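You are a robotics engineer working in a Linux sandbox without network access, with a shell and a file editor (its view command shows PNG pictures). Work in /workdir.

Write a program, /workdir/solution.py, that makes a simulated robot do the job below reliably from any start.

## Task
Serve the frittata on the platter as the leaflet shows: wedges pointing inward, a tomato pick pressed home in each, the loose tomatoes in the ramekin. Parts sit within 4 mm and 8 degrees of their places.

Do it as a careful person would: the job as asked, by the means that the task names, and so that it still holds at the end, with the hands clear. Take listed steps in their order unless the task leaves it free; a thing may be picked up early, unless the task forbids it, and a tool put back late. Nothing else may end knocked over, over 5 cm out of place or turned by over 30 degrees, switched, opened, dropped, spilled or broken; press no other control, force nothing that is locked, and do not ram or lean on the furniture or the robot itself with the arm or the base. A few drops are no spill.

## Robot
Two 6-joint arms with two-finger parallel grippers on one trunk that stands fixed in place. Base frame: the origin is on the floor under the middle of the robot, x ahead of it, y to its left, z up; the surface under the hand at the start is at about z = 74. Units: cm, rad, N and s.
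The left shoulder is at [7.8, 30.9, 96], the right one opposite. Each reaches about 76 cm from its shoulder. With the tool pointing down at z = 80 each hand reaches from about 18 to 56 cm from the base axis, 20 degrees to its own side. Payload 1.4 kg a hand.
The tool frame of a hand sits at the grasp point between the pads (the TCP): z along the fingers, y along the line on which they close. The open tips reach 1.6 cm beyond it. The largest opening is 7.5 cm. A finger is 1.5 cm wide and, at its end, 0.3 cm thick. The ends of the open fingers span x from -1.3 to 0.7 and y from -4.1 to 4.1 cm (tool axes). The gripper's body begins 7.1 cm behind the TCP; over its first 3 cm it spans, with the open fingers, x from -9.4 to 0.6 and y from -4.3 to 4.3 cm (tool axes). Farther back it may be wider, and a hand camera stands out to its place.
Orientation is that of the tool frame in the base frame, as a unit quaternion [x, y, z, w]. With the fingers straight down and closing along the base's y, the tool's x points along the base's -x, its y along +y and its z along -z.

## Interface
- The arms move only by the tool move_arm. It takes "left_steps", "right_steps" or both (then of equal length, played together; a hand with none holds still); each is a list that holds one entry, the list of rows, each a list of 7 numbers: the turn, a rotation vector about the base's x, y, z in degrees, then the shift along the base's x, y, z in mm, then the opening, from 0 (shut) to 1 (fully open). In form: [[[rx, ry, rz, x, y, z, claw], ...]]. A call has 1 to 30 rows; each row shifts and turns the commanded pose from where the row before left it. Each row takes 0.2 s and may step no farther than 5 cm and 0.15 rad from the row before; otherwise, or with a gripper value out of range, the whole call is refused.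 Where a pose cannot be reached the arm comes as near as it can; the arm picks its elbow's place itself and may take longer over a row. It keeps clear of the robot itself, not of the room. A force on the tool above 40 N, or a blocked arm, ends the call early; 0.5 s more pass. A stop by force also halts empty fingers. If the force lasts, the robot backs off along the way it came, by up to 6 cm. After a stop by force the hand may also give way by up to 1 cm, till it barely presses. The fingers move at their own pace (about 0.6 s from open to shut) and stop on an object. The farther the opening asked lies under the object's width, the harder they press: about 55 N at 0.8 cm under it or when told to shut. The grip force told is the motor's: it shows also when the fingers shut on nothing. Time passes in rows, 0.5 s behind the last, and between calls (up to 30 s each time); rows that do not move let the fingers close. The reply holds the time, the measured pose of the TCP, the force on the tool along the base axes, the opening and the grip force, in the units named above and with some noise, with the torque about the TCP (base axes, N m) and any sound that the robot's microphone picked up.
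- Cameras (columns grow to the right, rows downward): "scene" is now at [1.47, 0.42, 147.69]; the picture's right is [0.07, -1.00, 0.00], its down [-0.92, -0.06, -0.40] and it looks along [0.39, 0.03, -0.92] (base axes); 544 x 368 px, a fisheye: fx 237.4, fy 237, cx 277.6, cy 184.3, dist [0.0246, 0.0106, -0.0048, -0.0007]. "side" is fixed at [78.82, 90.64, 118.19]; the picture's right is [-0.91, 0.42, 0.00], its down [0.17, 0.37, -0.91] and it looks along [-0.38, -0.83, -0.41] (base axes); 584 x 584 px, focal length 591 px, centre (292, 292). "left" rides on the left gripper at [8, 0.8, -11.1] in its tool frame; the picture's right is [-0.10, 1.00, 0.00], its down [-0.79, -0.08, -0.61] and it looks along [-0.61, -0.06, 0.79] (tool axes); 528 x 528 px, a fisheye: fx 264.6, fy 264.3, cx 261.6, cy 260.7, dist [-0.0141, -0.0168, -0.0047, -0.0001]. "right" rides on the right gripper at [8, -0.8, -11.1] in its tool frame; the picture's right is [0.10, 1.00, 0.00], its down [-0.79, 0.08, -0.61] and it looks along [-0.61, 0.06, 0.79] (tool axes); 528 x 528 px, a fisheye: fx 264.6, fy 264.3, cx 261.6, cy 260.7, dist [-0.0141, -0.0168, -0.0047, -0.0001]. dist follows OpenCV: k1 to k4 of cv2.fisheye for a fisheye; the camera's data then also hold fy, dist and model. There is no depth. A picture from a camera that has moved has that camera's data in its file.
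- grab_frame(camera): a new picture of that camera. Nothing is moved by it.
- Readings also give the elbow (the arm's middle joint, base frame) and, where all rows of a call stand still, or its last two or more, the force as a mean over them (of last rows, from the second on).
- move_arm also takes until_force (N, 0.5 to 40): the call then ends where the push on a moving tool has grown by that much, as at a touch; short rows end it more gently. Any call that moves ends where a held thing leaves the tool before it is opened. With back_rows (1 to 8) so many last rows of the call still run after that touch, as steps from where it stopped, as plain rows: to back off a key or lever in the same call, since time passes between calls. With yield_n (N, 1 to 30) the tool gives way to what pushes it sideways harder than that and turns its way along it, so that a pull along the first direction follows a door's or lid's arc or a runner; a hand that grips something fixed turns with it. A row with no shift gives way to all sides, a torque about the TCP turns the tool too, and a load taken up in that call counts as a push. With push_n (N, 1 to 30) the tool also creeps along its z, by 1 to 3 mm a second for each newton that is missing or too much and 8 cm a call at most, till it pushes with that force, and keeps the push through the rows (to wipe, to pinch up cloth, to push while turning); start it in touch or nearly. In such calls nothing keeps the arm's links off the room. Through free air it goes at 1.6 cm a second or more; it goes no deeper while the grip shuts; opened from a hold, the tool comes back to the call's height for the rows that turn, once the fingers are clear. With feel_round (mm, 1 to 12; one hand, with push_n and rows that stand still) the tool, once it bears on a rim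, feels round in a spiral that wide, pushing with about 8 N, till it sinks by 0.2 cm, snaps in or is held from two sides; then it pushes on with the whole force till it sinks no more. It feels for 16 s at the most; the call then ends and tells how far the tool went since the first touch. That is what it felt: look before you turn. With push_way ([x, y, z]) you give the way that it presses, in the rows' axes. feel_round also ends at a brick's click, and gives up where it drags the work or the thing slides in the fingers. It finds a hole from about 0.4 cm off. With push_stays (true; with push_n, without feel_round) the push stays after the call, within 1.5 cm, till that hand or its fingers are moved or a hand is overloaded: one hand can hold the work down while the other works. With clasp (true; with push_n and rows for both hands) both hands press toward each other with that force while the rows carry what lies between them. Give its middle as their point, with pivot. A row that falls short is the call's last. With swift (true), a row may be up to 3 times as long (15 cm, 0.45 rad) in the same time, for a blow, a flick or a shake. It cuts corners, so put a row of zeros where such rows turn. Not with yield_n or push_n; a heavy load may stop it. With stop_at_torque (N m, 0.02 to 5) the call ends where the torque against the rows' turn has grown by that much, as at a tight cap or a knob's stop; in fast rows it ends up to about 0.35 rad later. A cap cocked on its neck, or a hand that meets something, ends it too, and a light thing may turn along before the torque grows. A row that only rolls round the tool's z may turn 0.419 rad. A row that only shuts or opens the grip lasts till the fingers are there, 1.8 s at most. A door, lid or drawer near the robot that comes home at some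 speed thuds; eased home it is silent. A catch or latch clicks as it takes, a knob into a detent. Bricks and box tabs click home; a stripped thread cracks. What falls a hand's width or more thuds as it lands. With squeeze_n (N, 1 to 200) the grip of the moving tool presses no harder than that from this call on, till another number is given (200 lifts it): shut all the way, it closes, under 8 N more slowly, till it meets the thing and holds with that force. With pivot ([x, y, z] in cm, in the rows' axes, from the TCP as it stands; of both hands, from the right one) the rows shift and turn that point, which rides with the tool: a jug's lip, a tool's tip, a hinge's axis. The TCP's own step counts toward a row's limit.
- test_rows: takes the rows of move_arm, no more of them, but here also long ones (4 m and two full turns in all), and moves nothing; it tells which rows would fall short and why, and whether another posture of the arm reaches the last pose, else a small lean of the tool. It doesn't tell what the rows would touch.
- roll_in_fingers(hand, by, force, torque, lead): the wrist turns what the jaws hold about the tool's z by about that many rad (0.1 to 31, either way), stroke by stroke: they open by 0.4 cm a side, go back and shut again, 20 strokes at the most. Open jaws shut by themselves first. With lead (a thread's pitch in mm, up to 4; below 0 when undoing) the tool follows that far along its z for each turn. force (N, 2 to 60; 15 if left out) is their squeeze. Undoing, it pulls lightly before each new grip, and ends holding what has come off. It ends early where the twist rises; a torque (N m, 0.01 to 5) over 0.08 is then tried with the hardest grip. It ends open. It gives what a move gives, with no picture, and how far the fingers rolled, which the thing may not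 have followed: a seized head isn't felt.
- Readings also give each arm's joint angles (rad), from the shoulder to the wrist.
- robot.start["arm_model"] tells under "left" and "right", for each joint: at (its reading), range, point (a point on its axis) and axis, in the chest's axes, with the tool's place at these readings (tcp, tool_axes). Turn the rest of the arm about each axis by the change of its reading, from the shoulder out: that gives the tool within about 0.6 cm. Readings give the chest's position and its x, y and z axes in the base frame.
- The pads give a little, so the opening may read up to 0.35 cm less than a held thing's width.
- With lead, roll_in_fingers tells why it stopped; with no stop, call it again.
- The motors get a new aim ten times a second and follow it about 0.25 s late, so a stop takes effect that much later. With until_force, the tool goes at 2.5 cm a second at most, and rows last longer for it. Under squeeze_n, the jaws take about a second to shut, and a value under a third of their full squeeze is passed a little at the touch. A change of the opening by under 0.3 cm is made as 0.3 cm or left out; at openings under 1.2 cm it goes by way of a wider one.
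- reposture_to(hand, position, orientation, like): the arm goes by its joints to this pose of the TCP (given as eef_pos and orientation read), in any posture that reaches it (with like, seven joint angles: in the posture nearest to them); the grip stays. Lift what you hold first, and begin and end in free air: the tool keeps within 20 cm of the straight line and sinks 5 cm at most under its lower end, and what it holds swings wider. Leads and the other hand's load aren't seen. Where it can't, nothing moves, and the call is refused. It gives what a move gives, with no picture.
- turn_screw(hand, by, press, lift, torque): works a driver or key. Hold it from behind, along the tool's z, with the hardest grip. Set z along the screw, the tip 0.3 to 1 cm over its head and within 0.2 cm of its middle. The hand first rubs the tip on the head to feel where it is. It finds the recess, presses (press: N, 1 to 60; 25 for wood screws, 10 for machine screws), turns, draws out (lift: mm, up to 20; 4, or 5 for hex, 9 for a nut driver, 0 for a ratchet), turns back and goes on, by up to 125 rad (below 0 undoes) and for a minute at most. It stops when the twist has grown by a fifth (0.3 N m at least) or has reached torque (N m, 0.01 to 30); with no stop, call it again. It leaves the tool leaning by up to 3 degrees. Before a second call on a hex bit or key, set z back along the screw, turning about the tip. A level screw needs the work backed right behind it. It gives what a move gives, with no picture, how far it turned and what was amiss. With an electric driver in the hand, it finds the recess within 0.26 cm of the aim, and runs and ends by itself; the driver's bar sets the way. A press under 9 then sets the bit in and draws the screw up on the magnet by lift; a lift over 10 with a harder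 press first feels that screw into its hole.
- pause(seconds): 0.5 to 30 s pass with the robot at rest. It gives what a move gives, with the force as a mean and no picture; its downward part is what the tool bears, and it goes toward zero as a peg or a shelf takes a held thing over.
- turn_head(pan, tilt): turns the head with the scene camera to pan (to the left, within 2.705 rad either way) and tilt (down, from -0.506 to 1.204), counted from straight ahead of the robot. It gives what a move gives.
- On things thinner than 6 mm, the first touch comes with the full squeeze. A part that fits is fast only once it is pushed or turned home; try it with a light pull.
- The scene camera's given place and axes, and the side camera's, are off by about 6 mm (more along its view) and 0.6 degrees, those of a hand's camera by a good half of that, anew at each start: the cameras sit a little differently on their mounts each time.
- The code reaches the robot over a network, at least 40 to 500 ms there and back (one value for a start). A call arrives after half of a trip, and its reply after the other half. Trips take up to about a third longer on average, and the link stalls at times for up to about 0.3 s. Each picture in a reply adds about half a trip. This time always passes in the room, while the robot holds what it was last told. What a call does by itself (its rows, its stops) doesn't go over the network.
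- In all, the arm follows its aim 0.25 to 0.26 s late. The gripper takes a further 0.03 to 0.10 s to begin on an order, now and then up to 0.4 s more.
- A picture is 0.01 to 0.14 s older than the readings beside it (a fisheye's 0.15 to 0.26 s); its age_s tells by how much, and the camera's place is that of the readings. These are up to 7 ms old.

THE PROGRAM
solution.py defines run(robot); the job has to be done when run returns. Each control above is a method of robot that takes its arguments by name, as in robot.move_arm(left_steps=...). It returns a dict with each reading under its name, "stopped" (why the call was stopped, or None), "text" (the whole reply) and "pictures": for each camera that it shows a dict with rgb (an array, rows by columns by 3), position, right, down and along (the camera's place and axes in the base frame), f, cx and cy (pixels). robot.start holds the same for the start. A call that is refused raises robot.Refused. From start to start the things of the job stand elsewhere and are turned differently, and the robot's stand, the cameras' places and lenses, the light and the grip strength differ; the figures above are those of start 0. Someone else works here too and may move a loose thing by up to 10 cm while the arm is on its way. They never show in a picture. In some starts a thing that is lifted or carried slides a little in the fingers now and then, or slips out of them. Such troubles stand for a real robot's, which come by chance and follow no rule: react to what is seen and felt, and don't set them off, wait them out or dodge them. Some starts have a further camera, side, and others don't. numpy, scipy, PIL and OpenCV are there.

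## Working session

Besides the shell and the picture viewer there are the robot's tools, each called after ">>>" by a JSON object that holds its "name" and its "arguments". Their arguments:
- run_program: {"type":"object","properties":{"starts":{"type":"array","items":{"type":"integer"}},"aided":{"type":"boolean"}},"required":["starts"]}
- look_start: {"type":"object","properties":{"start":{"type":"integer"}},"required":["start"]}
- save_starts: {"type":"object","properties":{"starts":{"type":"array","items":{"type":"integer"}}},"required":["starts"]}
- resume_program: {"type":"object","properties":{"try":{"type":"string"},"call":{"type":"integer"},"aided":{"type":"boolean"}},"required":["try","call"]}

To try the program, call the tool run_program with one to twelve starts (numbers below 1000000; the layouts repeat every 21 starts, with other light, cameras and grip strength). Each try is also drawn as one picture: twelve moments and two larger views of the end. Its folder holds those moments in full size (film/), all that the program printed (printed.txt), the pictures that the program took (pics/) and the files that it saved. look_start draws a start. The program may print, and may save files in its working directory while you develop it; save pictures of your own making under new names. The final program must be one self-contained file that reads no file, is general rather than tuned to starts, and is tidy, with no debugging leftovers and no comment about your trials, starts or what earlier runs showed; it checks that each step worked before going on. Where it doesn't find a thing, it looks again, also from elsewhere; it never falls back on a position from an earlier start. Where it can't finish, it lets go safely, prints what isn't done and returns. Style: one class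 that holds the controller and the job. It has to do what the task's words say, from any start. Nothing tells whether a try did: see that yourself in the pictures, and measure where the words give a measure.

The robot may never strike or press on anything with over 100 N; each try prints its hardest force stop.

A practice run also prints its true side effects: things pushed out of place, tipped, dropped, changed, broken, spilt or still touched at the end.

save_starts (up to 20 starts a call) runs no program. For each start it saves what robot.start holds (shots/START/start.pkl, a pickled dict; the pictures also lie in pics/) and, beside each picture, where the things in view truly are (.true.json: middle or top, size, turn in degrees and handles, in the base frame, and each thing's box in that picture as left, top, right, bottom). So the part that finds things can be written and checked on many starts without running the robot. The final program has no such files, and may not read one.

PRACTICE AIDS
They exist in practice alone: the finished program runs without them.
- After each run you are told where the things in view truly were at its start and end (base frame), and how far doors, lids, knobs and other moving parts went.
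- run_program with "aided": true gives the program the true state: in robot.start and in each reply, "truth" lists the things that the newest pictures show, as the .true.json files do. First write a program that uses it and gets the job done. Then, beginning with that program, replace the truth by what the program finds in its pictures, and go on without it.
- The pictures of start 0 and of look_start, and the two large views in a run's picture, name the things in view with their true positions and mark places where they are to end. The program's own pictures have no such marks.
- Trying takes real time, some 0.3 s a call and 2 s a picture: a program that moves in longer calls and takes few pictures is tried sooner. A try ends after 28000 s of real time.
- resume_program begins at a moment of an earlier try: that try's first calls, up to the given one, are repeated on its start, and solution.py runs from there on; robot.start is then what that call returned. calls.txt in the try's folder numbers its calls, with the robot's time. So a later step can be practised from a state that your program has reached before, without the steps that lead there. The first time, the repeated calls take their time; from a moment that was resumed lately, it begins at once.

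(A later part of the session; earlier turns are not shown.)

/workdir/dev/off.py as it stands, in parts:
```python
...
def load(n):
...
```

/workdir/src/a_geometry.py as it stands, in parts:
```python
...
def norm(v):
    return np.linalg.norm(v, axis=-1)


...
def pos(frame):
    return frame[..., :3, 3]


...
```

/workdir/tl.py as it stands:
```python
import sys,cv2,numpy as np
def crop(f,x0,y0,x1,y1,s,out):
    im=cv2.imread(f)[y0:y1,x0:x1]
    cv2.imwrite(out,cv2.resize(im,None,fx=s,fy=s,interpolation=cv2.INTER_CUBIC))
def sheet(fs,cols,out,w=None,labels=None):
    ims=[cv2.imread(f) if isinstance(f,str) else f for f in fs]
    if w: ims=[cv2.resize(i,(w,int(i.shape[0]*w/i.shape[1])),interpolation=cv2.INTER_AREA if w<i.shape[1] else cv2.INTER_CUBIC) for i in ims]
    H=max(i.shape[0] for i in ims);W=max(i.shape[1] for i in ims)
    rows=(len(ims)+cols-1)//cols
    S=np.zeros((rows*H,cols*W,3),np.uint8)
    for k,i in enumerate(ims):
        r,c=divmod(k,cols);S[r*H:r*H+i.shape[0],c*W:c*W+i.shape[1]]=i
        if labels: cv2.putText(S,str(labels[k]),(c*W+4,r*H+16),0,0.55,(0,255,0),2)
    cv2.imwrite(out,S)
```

```bash
cd /workdir/dev; cat > k33.py <<'E'
from off import *
P={203:[38.8,37.8,75.4],208:[54.9,53,75.6]}
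TR=[];DE=[]
for f in sorted(glob.glob('/tmp/wd*.pkl')):
    n=int(f[7:-4]); true,rest=pickle.load(open(f,'rb'))
    for r in true+rest: r['n']=n
    TR+=true
    for r in rest:
        if n in P and norm(pos(r['pose'])-P[n])<1.2: TR.append(r)
        elif not r['taken'] and r['sides']>1 and r['fill']>.55: DE.append(r)
def sc(r,w,col=3):
    A=np.array([p[1:] for p in r['per']],float); W=w(A[:,0],A[:,1]); return (W*A[:,col-1]).sum()/(W*A[:,3]).sum()
for name,w in dict(plain=lambda d,e:1+0*d,d2=lambda d,e:d**-2,d4=lambda d,e:d**-4,steep=lambda d,e:np.maximum(e,0.05)**2,both=lambda d,e:np.maximum(e,0.05)**2/d**2).items():
  for col in 3,5:
    t=sorted((round(sc(r,w,col),2),r['n']) for r in TR); d=sorted(((round(sc(r,w,col),2),r['n']) for r in DE),reverse=True)
    print(name,col,'true',*['%.2f:%d'%x for x in t[:6]],'| decoy',*['%.2f:%d'%x for x in d[:6]])
for r in sorted(TR,key=lambda r:r['match'])[:5]+sorted(DE,key=lambda r:-r['match'])[:6]:
    print(r['n'],pos(r['pose']),r['pose'][:3,2],'%.2f'%r['match'],r['sides'],'%.2f'%r['fill'],' '.join('%s%.0f:%d/%d/%d'%(p[0],p[1],p[3],p[5],p[4]) for p in sorted(r['per'],key=lambda p:p[1])))
E
python k33.py
```

```text
plain 3 true 0.65:203 0.70:209 0.74:208 0.76:209 0.76:210 0.78:202 | decoy 0.60:209 0.59:200 0.59:200 0.59:200 0.59:200 0.58:205
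plain 5 true 0.70:209 0.76:208 0.77:210 0.78:209 0.79:203 0.80:202 | decoy 0.66:205 0.66:205 0.66:200 0.65:209 0.65:209 0.65:209
d2 3 true 0.77:209 0.77:209 0.81:4 0.83:203 0.84:208 0.86:202 | decoy 0.53:204 0.53:204 0.51:209 0.51:209 0.51:209 0.51:204
d2 5 true 0.78:209 0.78:209 0.83:4 0.85:208 0.87:202 0.87:206 | decoy 0.63:204 0.63:204 0.61:209 0.61:209 0.61:209 0.61:205
d4 3 true 0.75:209 0.80:209 0.81:4 0.86:200 0.86:200 0.86:208 | decoy 0.56:204 0.56:204 0.51:204 0.50:210 0.50:205 0.48:14
d4 5 true 0.76:209 0.81:209 0.83:4 0.88:208 0.89:206 0.90:1 | decoy 0.65:204 0.65:204 0.62:4 0.59:205 0.58:210 0.58:4
steep 3 true 0.79:209 0.83:209 0.84:203 0.85:208 0.86:1 0.86:4 | decoy 0.55:204 0.55:204 0.50:210 0.50:204 0.50:14 0.49:205
steep 5 true 0.81:209 0.84:209 0.87:208 0.88:4 0.88:5 0.88:202 | decoy 0.64:204 0.64:204 0.61:4 0.60:205 0.59:209 0.59:209
both 3 true 0.79:209 0.86:4 0.86:200 0.86:209 0.87:1 0.87:200 | decoy 0.57:204 0.57:204 0.51:210 0.50:204 0.49:205 0.49:0
both 5 true 0.81:209 0.86:209 0.88:4 0.88:5 0.88:208 0.90:1 | decoy 0.66:204 0.66:204 0.62:4 0.59:210 0.59:205 0.58:4
203 [38.85 37.89 75.32] [ 0.36 -0.93 -0.01] 0.65 7 0.85 l25:64/66/66 l29:95/99/100 l31:89/90/100 l31:88/95/100 r53:49/66/78 r56:45/76/96 r66:32/32/65 r69:20/20/26 r79:49/49/91 r80:28/54/94 r82:38/75/96
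209 [54.65 45.29 76.11] [-0.  0.  1.] 0.70 9 0.71 l27:15/16/34 l28:64/64/65 l32:63/63/63 l38:26/26/37 l42:10/10/27 l46:9/9/16 r64:12/12/12 r67:26/26/47 r71:34/34/57 r75:36/36/58 r89:41/41/55 r92:34/35/57
208 [55.23 53.41 75.54] [ 0.18 -0.16  0.97] 0.74 11 0.98 l29:86/86/100 l30:84/87/100 l35:94/94/100 l39:87/89/100 l44:53/53/59 l54:12/12/16 r74:48/51/92 r79:47/48/84 r83:66/68/97 r97:61/61/96 r99:63/65/100
210 [44.27 40.46 76.22] [-0.  0.  1.] 0.76 11 0.94 l23:89/90/100 l27:86/86/87 l28:44/44/48 l30:86/86/92 l34:80/81/100 r55:57/61/71 r59:33/34/64 r66:20/20/29 r70:26/26/44 r81:25/26/52 r83:34/36/64 r86:43/43/66
209 [66.53 37.49 76.1 ] [-0. -0.  1.] 0.76 12 0.46 l28:9/9/20 l31:30/31/35 l37:38/38/46 l38:53/55/62 l48:30/30/40 l49:53/53/65 l54:49/49/61 r63:14/14/14 r65:27/29/35 r66:42/42/57 r69:32/33/54 r86:15/19/24 r91:45/45/59
209 [66.46 65.14 75.13] [0.08 0.2  0.98] 0.60 4 0.81 l39:25/25/50 l40:36/43/100 l46:48/52/100 l56:19/19/47 l62:50/50/100 r90:91/98/100 r92:38/39/76 r95:62/70/98 r111:73/76/100 r115:81/85/100
200 [61.19 68.42 75.54] [ 0.04 -0.18  0.98] 0.59 6 0.94 l39:21/27/72 l44:47/53/100 l52:26/32/99 l62:62/68/100 r91:70/72/100 r95:83/84/100 r98:30/30/55 r113:81/81/100 r116:67/67/100
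200 [61.19 68.42 75.54] [ 0.04 -0.18  0.98] 0.59 6 0.94 l39:21/27/72 l44:47/53/100 l52:26/32/99 l62:62/68/100 r91:70/72/100 r95:83/84/100 r98:30/30/55 r113:81/81/100 r116:67/67/100
200 [61.23 68.49 75.53] [ 0.01 -0.17  0.98] 0.59 5 0.94 l39:23/27/72 l44:49/53/100 l52:28/33/100 l62:61/66/100 r91:71/72/100 r95:82/82/100 r98:27/27/55 r113:80/80/100 r116:66/66/100
200 [61.23 68.49 75.53] [ 0.01 -0.17  0.98] 0.59 5 0.94 l39:23/27/72 l44:49/53/100 l52:28/33/100 l62:61/66/100 r91:71/72/100 r95:82/82/100 r98:27/27/55 r113:80/80/100 r116:66/66/100
200 [61.98 65.05 75.48] [0.03 0.15 0.99] 0.58 7 0.81 l36:20/20/32 l37:34/43/100 l43:38/46/100 l51:25/26/60 l60:64/68/100 r88:66/75/91 r92:61/82/100 r95:47/47/73 r110:73/80/100 r113:69/74/100
```

```bash
cd /workdir; cat src/b_wfind.py; cat src/b_views.py
```

```text
# ---------------------------------------------------------------- finding things

CELL = 0.4
TURN_TIE = 0.02
MAP = np.stack(np.meshgrid(np.arange(20, 90, CELL), np.arange(-64, 74, CELL), [TABLE], indexing="ij"), -1)[:, :, 0]
EVERYWHERE = np.ones(MAP.shape[:2], bool)
COUNTS = {"platter": 1, "board": 1, "holder": 1, "tray": 1, "ramekin": 1, "tomato": 4, "wedge": 6, "pick": 6}
FIXTURES = ("platter", "board", "holder", "tray")
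# The heights above the table at which the origin of a thing lies when it rests flat.
RESTS = {"ramekin": (0, FLOOR), "tomato": (1.19, 1.19 + FLOOR, 1.59 + FLOOR), "pick": (1.19,), "wedge": (1.3, 1.3 + FLOOR, 2.5)}
LEAST_MATCH = {"wedge": 0.72, "tomato": 0.55, "ramekin": 0.6}
ON_ITS_SIDE = about(0, np.pi / 2) @ about(2, deg(15.6))
YAWS = about(2, deg(np.arange(0, 360, 10)))
# How a kind is searched for: the levels at which the views are merged, the heights of its origin, its rotations.
SEARCHES = {
    "platter": ((1.0,), (0,), YAWS[:1]), "ramekin": ((1.0, 2.6), (0,), YAWS[:1]), "board": ((1.1,), (0,), YAWS[:18]),
    "holder": ((2.3,), (0,), YAWS[:18]), "tray": ((0.5,), (0,), YAWS[:18]),
    "tomato": (np.arange(1.2, 6, 0.8), np.arange(1.2, 6, 0.8), YAWS[:1]),
    "wedge": ((0.7, 1.9, 3.1, 4.3), (1.3, 2.5), np.concatenate([YAWS, YAWS @ ON_ITS_SIDE])),
}


def tie(thing, tilt, yaw, aside, height, anchor=None):
    """Says how well the pose of a thing is known."""
    thing.anchor = thing.pose if anchor is None else anchor
    thing.hold = np.diag(np.array([tilt, tilt, yaw, aside, aside, height]) ** -2.0)
    return thing


def make_thing(kind, frame):
    thing = Record(kind=kind, parts=SHAPES[kind], pose=frame, match=0.0, shown=0, due=0, sides=0, tries=0,
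                   home=False, inspected=False, hole_seen=False)
    return tie(thing, *{"wedge": (0.2, 0.3, 2, 0.8), "pick": (0.3, 0.3, 2, 0.8), "tomato": (0.01, 0.01, 2, 0.8),
                        "ramekin": (0.03, 0.01, 2, 0.4)}.get(kind, (0.002, 0.2, 3, 0.02)))


def let_rest(thing, height=0.8):
    """Ties a thing to the surface under it if it seems to lie flat on it, and else loosely to its height."""
    rests = TABLE + np.array(RESTS.get(thing.kind, [0]))
    rest = rests[np.argmin(np.abs(rests - thing.pose[2, 3]))]
    rolls = thing.kind in ("tomato", "pick")
    if thing.kind == "pick":
        # Its knob lies on the table at the lowest.
        axis, slope = thing.pose[:3, 2], -0.26 - 0.3 * max(thing.pose[2, 3] - rests[0], 0)
        if axis[2] < slope:
            thing.pose = pose(turn_between(axis, polar(heading(axis)) + slope * UP) @ rot(thing.pose), pos(thing.pose))
    tilt, yaw = {"tomato": (0.001, 0.001), "ramekin": (0.05, 0.001), "platter": (0.05, 0.001)}.get(thing.kind, (0.3, 0.3))
    near = abs(rest - max(thing.pose[2, 3], rests[0])) < (0.4 if thing.kind == "ramekin" else 0.22)
    if near and (rolls or thing.pose[2, 2] > np.cos(deg(4))):
        level = rot(thing.pose) if rolls else about(2, heading(thing.pose[:3, 0]))
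        return tie(thing, tilt if rolls else 0.003, yaw, 2, 0.03, pose(level, [*thing.pose[:2, 3], rest]))
    return tie(thing, tilt, yaw, 2, height)


def fall(thing):
    """How far a thing falls when it is let go."""
    rests = TABLE + np.array(RESTS[thing.kind])
    return 0 if on_its_side(thing) else thing.pose[2, 3] - rests[rests < thing.pose[2, 3] + 0.3].max(initial=rests[0])


def table_colour(views):
    """The colour of the table in one camera; most of the near half of the map is bare."""
    colours = []
    for view in views:
        pixels, seen = in_sight(view, MAP[5:105:3, 50:290:3])
        colours.append(sample(view.colour, pixels[seen]))
    return np.median(np.concatenate(colours), 0)


def shares(views, points, tint, blockers=()):
    """The share of the views that show a tint at each point; near and steep views count most."""
    total, weights = 0, 1e-4
    for view in views:
        pixels, seen = in_sight(view, points, blockers)
        away, colour = points - pos(view.eye), sample(view.colour, pixels) - view.arm.table
        weight = seen * (np.abs(away[..., 2]) + 2) / norm(away) ** 2
        total, weights = total + weight * np.interp(colour @ TINTS[tint], RAMPS[tint], (0, 1)), weights + weight
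    return total / weights


def likely_poses(layers, kind, rotations, heights):
    """Poses at which a shape fills a volume of shares, with little around it: clusters of rivals, best first."""
    part = SHAPES[kind][0]
    steps = CELL * np.arange(-int(part.size / CELL) - 4, int(part.size / CELL) + 5)
    patch = np.stack(np.meshgrid(steps, steps, [0], indexing="ij"), -1)[:, :, 0]
    frames, scores = [], []
    for rotation, height in itertools.product(rotations, heights):
        local = np.array([patch + (level - height) * UP for level in layers]) @ rotation
        depth = (local @ part.planes[:, :3].T + part.planes[:, 3]).max(-1)
        inside, around = (depth < 0) & (depth > -3), (depth > 0.2) & (depth < 1.3)
        around &= (np.array(list(layers)) > height + (part.points @ rotation[2]).min())[:, None, None]
        if inside.any():
            kernels = inside / inside.sum() - 0.8 * around / around.sum()
            scores.append(sum(cv2.filter2D(share, -1, kernel, borderType=cv2.BORDER_CONSTANT) for share, kernel in zip(layers.values(), kernels)))
            frames.append(pose(rotation, height * UP))
    scores, frames = np.array(scores), np.array(frames)
    best = scores.max(0)
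    tops = np.argwhere((best == ndimage.maximum_filter(best, 7)) & (best > 0.1))
    clusters = []
    for i, j in sorted(tops, key=lambda top: -best[tuple(top)]):
        window = np.s_[max(i - 5, 0):i + 6, max(j - 5, 0):j + 6]
        local = scores[:, window[0], window[1]].reshape(len(frames), -1)
        rivals = []
        for k in np.argsort(-local.max(1)):
            frame = shifted(frames[k], MAP[window].reshape(-1, 3)[local[k].argmax()])
            if local[k].max() < 0.75 * best[i, j] or len(rivals) == 4:
                break
            if all(norm(twist_to(frame, rival) * [2, 2, 2, 0.6, 0.6, 1]) > 1 for rival in rivals):
                rivals.append(frame)
        clusters.append(rivals)
    return clusters


def pick_through(views, centre, blockers=()):
    """The pose of a pick with its tomato here that best explains the green around it, and how green that is."""
    yaw, rise = grid(deg(np.arange(0, 360, 10)), deg([-90, -65, -40, -15, 10, 35, 60, 90]))
    frames = pose(about(2, yaw) @ about(1, np.pi / 2 - rise), centre)
    slices = apply(frames, np.vstack([ring(1.1, -1.55, 12), ring(0.5, -1.8, 4)]))
    green = shares(views, slices, "green", [*blockers, (SHAPES["tomato"][0], frames[0])]).mean(-1)
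    return frames[green.argmax()], green.max()


def fitted(views, kind, frames, others):
    """The thing that fits the views best, from these first guesses at its pose."""
    rivals = []
    for frame in frames:
        rivals.append(make_thing(kind, frame))
        if kind in FIXTURES:
            adjust(views, rivals[-1:], (6, 4), others, reach=24)
        adjust(views, rivals[-1:], (4, 2, 1.2), others, reach=6)
        if rivals[-1].match > 0.8:
            break
    return max(rivals, key=lambda thing: thing.match * thing.shown ** 0.25)


def candidates(views, kind, known=(), area=EVERYWHERE):
    """Clusters of poses in an area of the map at which the views suggest a further thing of this kind."""
    (levels, heights, rotations), tint = SEARCHES[kind], SHAPES[kind][0].tint
    blockers = [(part, frame) for part, frame in parts_of(known) if part.tint in (tint, "blue")]
    layers = {level: np.zeros(area.shape, np.float32) for level in levels}
    for level, layer in layers.items():
        layer[area] = shares(views, MAP[area] + level * UP, tint, blockers)
    return likely_poses(layers, kind, rotations, heights)


def find_things(views, known, area=EVERYWHERE):
    """The things in the views that are not among the known ones."""
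    things = list(known)
    for kinds in (("ramekin",), ("wedge",), ("board",), ("holder",), ("tray",), ("tomato", "pick")):
        clusters = candidates(views, kinds[0], things, area) if any(missing(things, kind) for kind in kinds) else []
        for rivals in clusters[:40]:
            if any(missing(things, kind) for kind in kinds) and not taken(things, kinds[0], rivals[0]):
                thing = fitted(views, kinds[0], rivals, things)
                if "pick" in kinds:
                    frame, green = pick_through(views, pos(thing.pose), parts_of(things))
                    thing = fitted(views, "pick", [frame], things) if green > 0.35 else thing
                if missing(things, thing.kind) and plausible(views, thing, things):
                    thing.pose = let_rest(thing).anchor
                    things.append(thing)
    return things[len(known):]


def missing(things, kind):
    return COUNTS[kind] - sum(thing.kind == kind or (kind == "pick" and pierced(thing)) for thing in things)


def taken(things, kind, frame):
    """Whether a thing of this kind would lie in one of the things."""
    middle = apply(frame, [SHAPES[kind][0].middle])
    size, round_thing = SHAPES[kind][0].size, kind in ("tomato", "pick")
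    return any(distance_to(thing, middle)[0] < (0.9 if round_thing else 0.2)
               or (thing.kind == kind and norm(pos(thing.pose) - pos(frame)) < 0.6 * size)
               for thing in things if round_thing or thing.kind not in ("tomato", "pick"))


def plausible(views, thing, others):
    """Whether a fitted thing lies on the edges, is filled with its tint and has a place of its own."""
    part = thing.parts[0]
    inner = apply(thing.pose, part.middle + 0.75 * (part.points - part.middle))
    filled = shares(views, inner, part.tint, parts_of(others)).mean() if thing.kind in ("wedge", "tomato") else 1
    return (thing.match > LEAST_MATCH.get(thing.kind, 0.5) and thing.sides > 1 and filled > 0.55
            and -0.5 < apply(thing.pose, part.points)[:, 2].min() - TABLE < (5.5 if thing.kind == "pick" else 4)
            and not taken(others, thing.kind, thing.pose))


def align_ribs(views, platter, others):
    """Turns the model of the platter onto its ribs, which show as light strips between dark lines. Faint ones tell only of a large turn."""
    turns = deg(np.arange(-31, 31.1, 0.5))
    rib, radius = grid(np.arange(6) * SECTOR, np.arange(6.0, 13.5))
    tops, aside = radius[:, None] * polar(turns[:, None] + rib) + 1.2 * UP, 0.4 * polar(turns[:, None] + rib + np.pi / 2)
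    contrast = 0
    for view in views:
        pixels, seen = in_sight(view, apply(platter.pose, np.array([tops, tops + aside, tops - aside])), parts_of(others))
        middle, left, right = sample(view.colour, pixels)[..., 2]
        contrast += (np.clip(2 * np.minimum(middle - left, middle - right), -0.1, 0.4) * seen.all(0)).sum(1)
    (found,), (strength,) = peaks(contrast[None], turns)
    if strength > 3 or (strength > 1 and abs(found) > deg(4.5)):
        platter.pose = platter.pose @ pose(about(2, found), np.zeros(3))


def hole_evidence(views, frame, others):
    """Above 0 if the views show the hole, a dark dot, on a wedge in this pose; below 0 if they show none; 0 if they cannot tell."""
    offsets = np.stack(grid(*[np.arange(-0.56, 0.57, 0.08)] * 2, [-0.2]), -1)
    spots = HOLE + offsets[norm(offsets) < 0.6, None] + np.vstack([[0, 0, 0], ring(0.55, 0, 8)])
    total, weights = 0, 0.1
    for view in views:
        pixels, seen = in_sight(view, apply(frame, spots), parts_of(others))
        light, away = sample(view.colour, pixels)[..., 2], pos(view.eye) - apply(frame, HOLE)
        darkness = (np.percentile(light[:, 1:], 25, axis=1) - light[:, 0]).max()
        weight = seen.all() * max(unit(away) @ frame[:3, 2] - 0.35, 0) * (20 / norm(away)) ** 2
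        total, weights = total + weight * (darkness - 0.5), weights + weight
    return total / weights


def among(thing, things):
    return any(thing is other for other in things)


def but(things, *left_out):
    return [thing for thing in things if not among(thing, left_out)]


def hold_still(thing, loose, leeway=0.1):
    """Ties a thing to its pose, so that a single view moves it across the line of sight but not along it."""
    if loose:
        return let_rest(thing, min(4 * leeway, 0.8))
    if thing.kind in FIXTURES:
        return tie(thing, 0.001, 0.001, leeway, 0.01, let_rest(thing).anchor)
    return tie(thing, 0.2 * leeway, 0.2 * leeway, leeway, 0.05)


def held_by_sides(thing, tool):
    return thing.kind == "wedge" and apply(inverse(thing.pose) @ tool, PAD)[2] < PICK_SEAT[2] - 0.7


def pin_depth(thing, view):
    """Ties the turn of what is between a hand's pads and its distance from the camera; one picture may tell too little of them."""
    pad = apply(view.tool, PAD)
    sight = unit(pad - pos(view.eye))
    lever = np.r_[np.cross(pad - pos(thing.pose), sight), sight]
    thing.hold = thing.hold + np.outer(lever, lever) / 0.03 ** 2 + np.diag([1, 1, 1, 0, 0, 0]) / TURN_TIE ** 2
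    return thing


def find_platter(views, things, arms):
    """Fits the platter and the arms' flaws to the views, where it was or else where they suggest; tells whether it is there."""
    known = [thing for thing in things if thing.kind == "platter"]
    for platter in known or [make_thing("platter", rivals[0]) for rivals in candidates(views, "platter")[:6]]:
        adjust(views, [platter], (6, 4, 2.5, 1.5), but(things, platter), reach=30, arms=arms)
        if known or (platter.match > 0.45 and platter.sides > 3):
            things[:] = [platter, *but(things, platter)]
            return True
        for arm in arms:
            arm.flaws = arm.flaw_mean
        remount(views)
    return False


def make_out(views, things, arms):
    """Adds what the views show to the things; the better the things are known, the better the arms' flaws are."""
    for _ in range(4 if find_platter(views, things, arms) else 0):
        new = find_things(views, things)
        things += new
        rough = [thing for thing in things if thing.kind in FIXTURES[1:]]
        for widths in (2, 1.2, 1), (1,):
            adjust(views, [let_rest(thing) for thing in but(things, *rough)], widths, rough, arms=arms)
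        adjust(views, rough, (3, 2, 1.2), but(things, *rough), reach=6)
        if not new or not any(missing(things, kind) for kind in COUNTS):
            break


def vanished(thing, things):
    """Whether the last fit of a known thing had it in sight and did not find it, or found one of the others."""
    if thing.kind not in FIXTURES and taken(but(things, thing), thing.kind, thing.pose):
        return True
    return thing.due > 16 and thing.match < 0.6 * LEAST_MATCH.get(thing.kind, 0.6)


def clearly_seen(thing):
    return thing.shown > 14 and thing.match > 0.8 * LEAST_MATCH.get(thing.kind, 0.6)


def still_there(views, things, arms):
    """Those of the things that the views show where they were."""
    if things:
        adjust(views, [hold_still(thing, False) for thing in things], (3, 1.5), arms=arms)
< truncated lines 290-294 >
... things


# ---------------------------------------------------------------- pictures

# A pixel is described by how yellow, how red and how bright it is; a tint is a direction in that space.
TINTS = {"red": (0, 1, 0), "egg": (1, -1.5, 0), "green": (0.4, -1, 0), "blue": (-1, 0, -0.2), "white": (-1, 0, 0),
         "brown": (0, 4, -0.1)}
# By how much a tint must exceed the table's to count at all, and to count in full.
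RAMPS = {"red": (0.3, 0.6), "egg": (0.08, 0.25), "green": (0.04, 0.14), "blue": (0.5, 0.65), "white": (0.06, 0.18),
         "brown": (0.05, 0.3)}
LENS_CIRCLE = 272
JOINT_SLACK = 0.0025
EDGE_DOUBT = 0.8


def camera_pose(picture):
    axes = np.array([picture[key] for key in ("right", "down", "along")]).T
    return pose(Rotation.from_matrix(axes).as_matrix(), picture["position"])


def make_view(picture, arm, other):
    """A picture of a hand's camera, with its colours, its place and how far the robot lets it see."""
    red, green, blue = cv2.split(np.log(cv2.GaussianBlur(picture["rgb"].astype(np.float32), (0, 0), 0.7) + 4))
    view = Record(arm=arm, rgb=picture["rgb"], colour=cv2.merge([(red + green) / 2 - blue, red - green, (red + green + blue) / 3]),
                  focal=np.array([picture["f"], picture["fy"]]), centre=np.array([picture["cx"], picture["cy"]]),
                  dist=picture["dist"], reading=joint_angles(arm, camera_pose(picture) @ inverse(arm.seat), AS_READ),
                  way=arm.way, slack=np.zeros(6))
    view.loads = joint_loads(arm, view.reading)
    view.tool, view.eye = mounted(view, arm.flaws)
    height, width = view.rgb.shape[:2]
    pixels = np.stack(np.meshgrid(np.arange(1, width, 2.0), np.arange(1, height, 2.0)), -1)
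    rays = rays_of(view, pixels.reshape(-1, 2))
    depth = np.where(norm(pixels - view.centre).ravel() < LENS_CIRCLE, np.inf, 0)
    for part, frame in hand_parts(view.tool, arm.gap) + hand_parts(true_pose(other), other.gap):
        depth = np.minimum(depth, entry(part, frame, pos(view.eye), rays, 0.2))
    mount = apply(true_pose(other), [[2, 0, -12], [8, 0, -12]]), (3, 3)
    for spheres in (link_spheres(arm, view.reading), link_spheres(other, true_angles(other)), mount):
        for centre, radius in zip(*spheres):
            depth = np.minimum(depth, ball_entry(centre - pos(view.eye), radius + 0.5, rays))
    view.depth = np.pad(depth.reshape(pixels.shape[:2])[2:-2, 2:-2], 2).astype(np.float32)
    return view


def mounted(view, flaws):
    """The poses of the tool and of the camera, had the arm these flaws."""
    tool = tool_pose(view.arm, view.reading + joint_flaws(flaws, view.loads, view.way) + view.slack, flaws[24:])
    return tool, tool @ view.arm.seat @ pose(turn(flaws[18:21]), flaws[21:24])


def remount(views):
    """Forgets what a fit has told of the hands' own places in these views."""
    for view in views:
        view.slack = np.zeros(6)
        view.tool, view.eye = mounted(view, view.arm.flaws)


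def lens(view, angle):
    return 1 + np.polyval([*view.dist[::-1], 0], angle ** 2)


def project(view, points):
    local = (points - pos(view.eye)) @ rot(view.eye)
    aside = norm(local[..., :2]) + 1e-9
    angle = np.arctan2(aside, local[..., 2])
    return local[..., :2] * (angle * lens(view, np.minimum(angle, 1.2)) / aside)[..., None] * view.focal + view.centre


def rays_of(view, pixels):
    flat = (pixels - view.centre) / view.focal
    angle = bent = norm(flat)
    for _ in range(4):
        angle = bent / lens(view, np.minimum(angle, 1.2))
    return np.c_[unit(flat) * np.sin(angle)[:, None], np.cos(angle)] @ rot(view.eye).T


def sample(image, pixels, mode=cv2.INTER_LINEAR):
    """The image's values at any array of pixels."""
    count = pixels.size // 2
    rows = np.resize((pixels - 0.5).astype(np.float32), (count // 512 + 1, 512, 2))
    values = cv2.remap(image, rows, None, mode, borderMode=cv2.BORDER_REPLICATE)
    return values.reshape(-1, *image.shape[2:])[:count].reshape(pixels.shape[:-1] + image.shape[2:]).astype(np.float32)


def ball_entry(centre, radius, rays):
    along = rays @ centre
    inside = radius ** 2 - centre @ centre + along ** 2
    return np.where((inside > 0) & (along > 0), along - np.sqrt(np.abs(inside)), np.inf)


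def entry(part, frame, eye, rays, pad=0.0):
    """How far rays from the eye go until they enter the part."""
    eye, rays = apply(inverse(frame), eye), rays @ rot(frame)
    if part.radius:
        return ball_entry(part.middle - eye, part.radius + pad, rays)
    out = np.full(len(rays), np.inf)
    aside = part.middle - eye
    near = norm(np.cross(rays, aside)) < part.size + pad + 0.5
    slope = rays[near] @ part.planes[:, :3].T + 1e-9
    cut = -(part.planes[:, :3] @ eye + part.planes[:, 3] - pad) / slope
    first, last = np.where(slope < 0, cut, 0).max(1, initial=0), np.where(slope > 0, cut, np.inf).min(1, initial=np.inf)
    through_opening = part.hollow & (np.abs(eye[2] + first * rays[near, 2] - part.points[:, 2].max() - pad) < 0.01)
    out[near] = np.where(first < last, np.where(through_opening, last, first), np.inf)
    return out


def in_sight(view, points, blockers=(), pad=0.03):
    """The pixels of points, and which of the points neither the robot nor a blocking part hides."""
    pixels, away = project(view, points), points - pos(view.eye)
    seen = sample(view.depth, pixels / 2, cv2.INTER_NEAREST) > norm(away)
    for part, frame in blockers:
        if seen.any():
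            seen[seen] = entry(part, frame, pos(view.eye), unit(away[seen]), pad) > norm(away[seen])
    return pixels, seen


def outline(part, eye):
    """Points on the part's silhouette as seen from the eye, with their tangents."""
    count = int(np.clip(14 * part.size + 20, 36, 130))
    ahead = unit(part.middle - eye)
    right = unit(np.cross(ahead, [0.3, 0.5, 0.8]))
    down = np.cross(ahead, right)
    if part.radius:
        sine, circle = min(part.radius / norm(part.middle - eye), 1), ring(1, 0, count)[:, :2]
        return (part.middle + part.radius * (np.sqrt(1 - sine ** 2) * circle @ [right, down] - sine * ahead),
                circle @ [down, -right])
    away = part.points - eye
    flat = away @ np.c_[right, down] / np.maximum(away @ ahead, 0.01)[:, None]
    hull = part.points[cv2.convexHull(flat.astype(np.float32), returnPoints=False)[:, 0]]
    sides = np.roll(hull, -1, 0) - hull
    ends = np.r_[0, np.cumsum(norm(unit(hull + sides - eye) - unit(hull - eye)))]
    spots = (np.arange(count) + 0.5) / count * ends[-1]
    k = np.searchsorted(ends, spots) - 1
    return hull[k] + sides[k] * ((spots - ends[k]) / np.diff(ends)[k])[:, None], unit(sides[k])


def peaks(responses, steps):
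    """Where each row has its maximum, between samples, and how high that is."""
    i, rows = np.clip(responses.argmax(1), 1, len(steps) - 2), np.arange(len(responses))
    before, top, after = responses[rows, i - 1], responses[rows, i], responses[rows, i + 1]
    return steps[i] + np.clip((before - after) / np.minimum(2 * (before - 2 * top + after), -1e-9), -1, 1) * (steps[1] - steps[0]), top


def shade(view, tint, pixels):
    """How strongly pixels show a tint, with no heed to shades that lie far beyond its range."""
    low, high = RAMPS[tint]
    return np.clip((sample(view.colour, pixels) - view.arm.table) @ TINTS[tint], 2 * low - high, 2 * high - low)


def find_edges(view, tint, pixels, normals, width):
    """Along each normal: the offset at which the tint ends, and how sharply it does."""
    steps = np.arange(-2.5 * width - 2, 2.5 * width + 2.01, 0.5)
    lines = pixels[:, None] + steps[:, None] * normals[:, None]
    lines = lines + np.array([-1, 0, 1])[:, None, None, None] * (normals[:, None, ::-1] * [1, -1])
    shades, rgb = shade(view, tint, lines).mean(0), sample(view.rgb, lines).mean(0)
    drop = np.pad(shades[:, :-6] - shades[:, 6:], ((0, 0), (3, 3)))
    rough, strength = peaks(drop * np.exp(-0.5 * (steps / (1.5 * width)) ** 2), steps)
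    change = np.pad(norm(rgb[:, :-4] - rgb[:, 4:]), ((0, 0), (2, 2)))
    return peaks(change * np.exp(-0.5 * ((steps - rough[:, None]) / 1.5) ** 2), steps)[0], strength


def best_shift(view, pieces, reach):
    """The shift in the picture, within reach, that lays the pieces of an outline best on the edges of their tints."""
    shifts = np.stack(grid(*[np.arange(-reach, reach + 1, 2.0)] * 2), -1)
    drop = np.hstack([shade(view, tint, pixels + shifts[:, None] - 3 * normals) - shade(view, tint, pixels + shifts[:, None] + 3 * normals)
                      for _, pixels, normals, tint in pieces])
    return shifts[np.argmax(np.clip(drop, -0.3, 0.3).mean(1) - 0.03 * (norm(shifts) / reach) ** 2)]


def trace(view, thing, width, others=(), reach=0):
    """The visible outline of a thing: its own points, where the picture shows them, the normals, the contrast."""
    eye, own = apply(inverse(thing.pose), pos(view.eye)), [part for part in thing.parts if part.tint]
    pieces = []
    for part in own:
        points, tangents = outline(part, eye)
        spot = unit(apply(thing.pose, part.middle) - pos(view.eye))
        blockers = [(other, thing.pose) for other in own if other is not part]
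        for other, frame in others:
            away = apply(frame, other.middle) - pos(view.eye)
            if norm(np.cross(away, spot)) < other.size + part.size * norm(away) / norm(part.middle - eye) + 0.5:
                blockers.append((other, frame))
        pixels, seen = in_sight(view, apply(thing.pose, points), blockers, 0.025 * width)
        for other, frame in blockers:
            # No edge shows against a background of the same tint.
            if other.tint == part.tint and not part.hollow:
                seen &= np.isinf(entry(other, frame, pos(view.eye), unit(apply(thing.pose, points) - pos(view.eye)), 0.025 * width))
        normals = unit(project(view, apply(thing.pose, points + 0.02 * tangents)) - pixels)[:, ::-1] * [1, -1]
        normals *= np.sign((normals * (pixels - project(view, apply(thing.pose, part.middle)))).sum(1))[:, None]
        if seen.any():
            pieces.append((points[seen], pixels[seen], normals[seen], part.tint))
    if sum(len(piece[0]) for piece in pieces) < 10:
        return None
    points, pixels, normals = (np.concatenate([piece[i] for piece in pieces]) for i in range(3))
    shift = best_shift(view, pieces, reach) if reach else 0
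    offsets, strength = np.hstack([find_edges(view, tint, at + shift, out, width) for _, at, out, tint in pieces])
    return Record(view=view, thing=thing, points=points, pixels=pixels + shift + offsets[:, None] * normals,
                  normals=normals, strength=strength)


def misses(sighting):
    """By how many pixels the outline misses the edges, and how that changes as its points move."""
    points = apply(sighting.thing.pose, sighting.points)
    errors = ((project(sighting.view, points + np.vstack([[0, 0, 0], 1e-3 * np.eye(3)])[:, None]) - sighting.pixels) * sighting.normals).sum(-1)
    return errors[0], points, (errors[1:] - errors[0]).T * 1e3


def on_edge(sighting):
    errors, _, slopes = misses(sighting)
    return (np.abs(errors) < 0.9 + 0.04 * norm(slopes)) & (sighting.strength > 0.08)


def adjust(views, things, widths, others=(), reach=0, arms=()):
    """Fits the poses of things to their outlines in the views; given arms, it fits their flaws as well.

    Each thing is held to thing.anchor with thing.hold, a weight matrix on its twist. It gets thing.due,
    the number of its outline's points in sight, thing.shown, those that lie on an edge, their share, thing.match,
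    and thing.sides, the number of views that bear it out.
    """
    spans = [slice(6 * i, 6 * i + 6) for i in range(len(things))]
    first, count = 6 * len(things), len(FLAW_MEAN)
    flaw_spans = {arm.name: np.arange(count) + first + count * i for i, arm in enumerate(arms)}
    slack_spans = [np.arange(6) + first + count * len(arms) + 6 * i for i in range(len(views) if arms else 0)]
    size = first + count * len(arms) + 6 * len(slack_spans)
    for width in widths:
        sightings = [(i, j, trace(view, thing, width, parts_of([t for t in [*things, *others] if t is not thing]), reach))
                     for i, view in enumerate(views) for j, thing in enumerate(things)]
        sightings = [entry for entry in sightings if entry[2]]
        for loose in (8, 3, 1.5, 1, 1) if reach else (2, 1, 1):
            normal, pull = 1e-6 * np.eye(size), np.zeros(size)
            for thing, span in zip(things, spans):
                normal[span, span] += thing.hold
                pull[span] -= thing.hold @ twist_to(thing.anchor, thing.pose)
            for arm in arms:
                span = flaw_spans[arm.name]
                normal[np.ix_(span, span)] += arm.flaw_hold
                pull[span] -= arm.flaw_hold @ (arm.flaws - arm.flaw_mean)
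            levers = []
            for view, span in zip(views, slack_spans):
                normal[span, span] += JOINT_SLACK ** -2
                pull[span] -= view.slack / JOINT_SLACK ** 2
                lever = np.array([twist_to(view.eye, mounted(view, view.arm.flaws + step)[1]) for step in 1e-5 * np.eye(count)]).T * 1e5
                levers.append(np.hstack([lever, lever[:, :6]]))
            for i, j, sighting in sightings:
                errors, points, slopes = misses(sighting)
                terms, index = np.hstack([np.cross(points - pos(things[j].pose), slopes), slopes]), np.r_[spans[j]]
                if arms:
                    terms = np.hstack([terms, -np.hstack([np.cross(points - pos(views[i].eye), slopes), slopes]) @ levers[i]])
                    index = np.r_[index, flaw_spans[views[i].arm.name], slack_spans[i]]
                weights = np.clip(sighting.strength / 0.15, 0, 1) / (1 + (errors / (0.6 * width * loose)) ** 2) / width ** 2
                # A whole outline may be found a little too wide or too narrow, which tells nothing of its distance.
                weights = np.diag(weights) - np.outer(weights, weights) / (weights.sum() + EDGE_DOUBT ** -2)
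                normal[np.ix_(index, index)] += terms.T @ weights @ terms
                pull[index] -= terms.T @ weights @ errors
            step = np.linalg.solve(normal, pull)
            for thing, span in zip(things, spans):
                thing.pose = nudged(thing.pose, step[span])
            for arm in arms:
                arm.flaws = arm.flaws + step[flaw_spans[arm.name]]
            for view, span in zip(views, slack_spans):
                view.slack = view.slack + step[span]
                view.tool, view.eye = mounted(view, view.arm.flaws)
        reach = 0
    for thing in things:
        hits = [on_edge(sighting) for _, _, sighting in sightings if sighting.thing is thing]
        thing.shown, thing.due = sum(hit.sum() for hit in hits), sum(len(hit) for hit in hits)
        thing.match, thing.sides = thing.shown / max(thing.due, 1), sum(hit.sum() > 9 and hit.mean() > 0.5 for hit in hits)
    return sightings
```

```bash
cd /workdir; cat dev/k32.py; cat dev/k31.py; nproc
```

```text
from k31 import *
def rec(views,w,others):
    sg=adjust(views,[tie(w,.001,.001,.001,.001)],(1.2,),others); part=w.parts[0]; inner=apply(w.pose,part.middle+.75*(part.points-part.middle))
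    return dict(pose=w.pose,match=w.match,sides=w.sides,fill=shares(views,inner,'egg',parts_of(others)).mean(),taken=taken(others,'wedge',w.pose),
      per=[(s.view.arm.name[0],norm(pos(s.view.eye)-pos(w.pose)),unit(pos(s.view.eye)-pos(w.pose))[2],on_edge(s).sum(),len(s.points),(np.abs(misses(s)[0])<0.9+0.04*norm(misses(s)[2])).sum()) for _,_,s in sg])
for n in map(int,sys.argv[1:]):
    if n>=200: S,views,T=replay('075',n,22); arms=S.arms
    else:
        D,arms,views,T=load(n)
        for a in arms: a.table=table_colour([v for v in views if v.arm is a])
    things=[]; make_out(views,things,arms)
    true=[rec(views,w,but(things,w)) for w in things if w.kind=='wedge']; rest=[]
    for rivals in candidates(views,'wedge',things)[:8]:
        if not taken(things,'wedge',rivals[0]): rest.append(rec(views,fitted(views,'wedge',rivals,things),things))
    pickle.dump((true,rest),open(f'/tmp/wd{n}.pkl','wb'))
    print(n,{k:missing(things,k) for k in COUNTS if missing(things,k)},np.sort([r['match'] for r in true]),np.sort([r['match'] for r in rest])[::-1][:4],{k:round(min(t.match for t in things if t.kind==k),2) for k in('tomato','pick','ramekin')},flush=True)
from off import *
import lib,os
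def replay(run,n,count=66,first=0):
    st=pickle.load(open(f'/workdir/shots/{n}/start.pkl','rb'))
    S=FrittataServer(Record(start=st)); views=[]
    fs=sorted((f for f in glob.glob(f'/workdir/runs/{run}_start{n}/pics/*.json') if '/000_' not in f),key=lambda f:int(os.path.basename(f).split('_')[0]))
    for f in fs[first:first+count]:
        pic=json.load(open(f)); pic['rgb']=cv2.imread(f[:-4]+'png')[...,::-1].copy(); arm=S.left if 'left' in os.path.basename(f) else S.right; o=S.other(arm)
        o.reading=joint_angles(o,HOME[o.name]); q=joint_angles(arm,camera_pose(pic)@inverse(arm.seat),AS_READ); arm.way=np.sign(q-arm.reading); arm.reading=q; arm.gap=o.gap=7.5
        views.append(make_view(pic,arm,o)); views[-1].f=os.path.basename(f)
    for a in S.arms: a.table=table_colour([v for v in views if v.arm is a])
    T=[]
    for f in glob.glob(f'/workdir/shots/{n}/pics/*.true.json'): T+=json.load(open(f))['things']
    return S,views,T
if __name__=='__main__':
    n=int(sys.argv[1]); P={203:[38.8,37.8,75.4],208:[54.9,53,75.6]}[n]
    S,views,T=replay('075',n,22); things=[]; make_out(views,things,S.arms)
    print({k:missing(things,k) for k in COUNTS}); t=[u for u in T if norm(np.array(u['centre'])-P)<1][0]; print(t)
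    pickle.dump((S.arms,views,things),open(f'/tmp/sv{n}.pkl','wb'))
    for rivals in candidates(views,'wedge',things)[:12]:
        w=fitted(views,'wedge',rivals,things); part=w.parts[0]; inner=apply(w.pose,part.middle+.75*(part.points-part.middle))
        print(pos(rivals[0]),len(rivals),'->',pos(w.pose),w.pose[:3,2],'yaw %.0f m%.2f/%d sides %d fill %.2f'%(np.degrees(heading(w.pose[:3,0])),w.match,w.due,w.sides,shares(views,inner,'egg',parts_of(things)).mean()),plausible(views,w,things))
    w=make_thing('wedge',pose(about(2,deg(t['yaw'])),P)); adjust(views,[w],(4,2,1.2),things,reach=6); print('from truth',pos(w.pose),w.pose[:3,2],w.match,w.due,w.sides)
    ims=[]
    for v in sorted(views,key=lambda v:norm(pos(v.eye)-P)):
        px,seen=in_sight(v,np.array([P]))
        if seen[0] and len(ims)<8:
            im=draw(v,[w],k=3,mask=False); x,y=np.int32(px[0]*3); im=np.pad(im,((200,200),(200,200),(0,0))); ims.append(im[y:y+400,x:x+400])
    ims+=[ims[0]*0]*(8-len(ims)); cv2.imwrite(f'/workdir/v/m{n}.png',np.vstack([np.hstack(ims[:4]),np.hstack(ims[4:])]))
2
```

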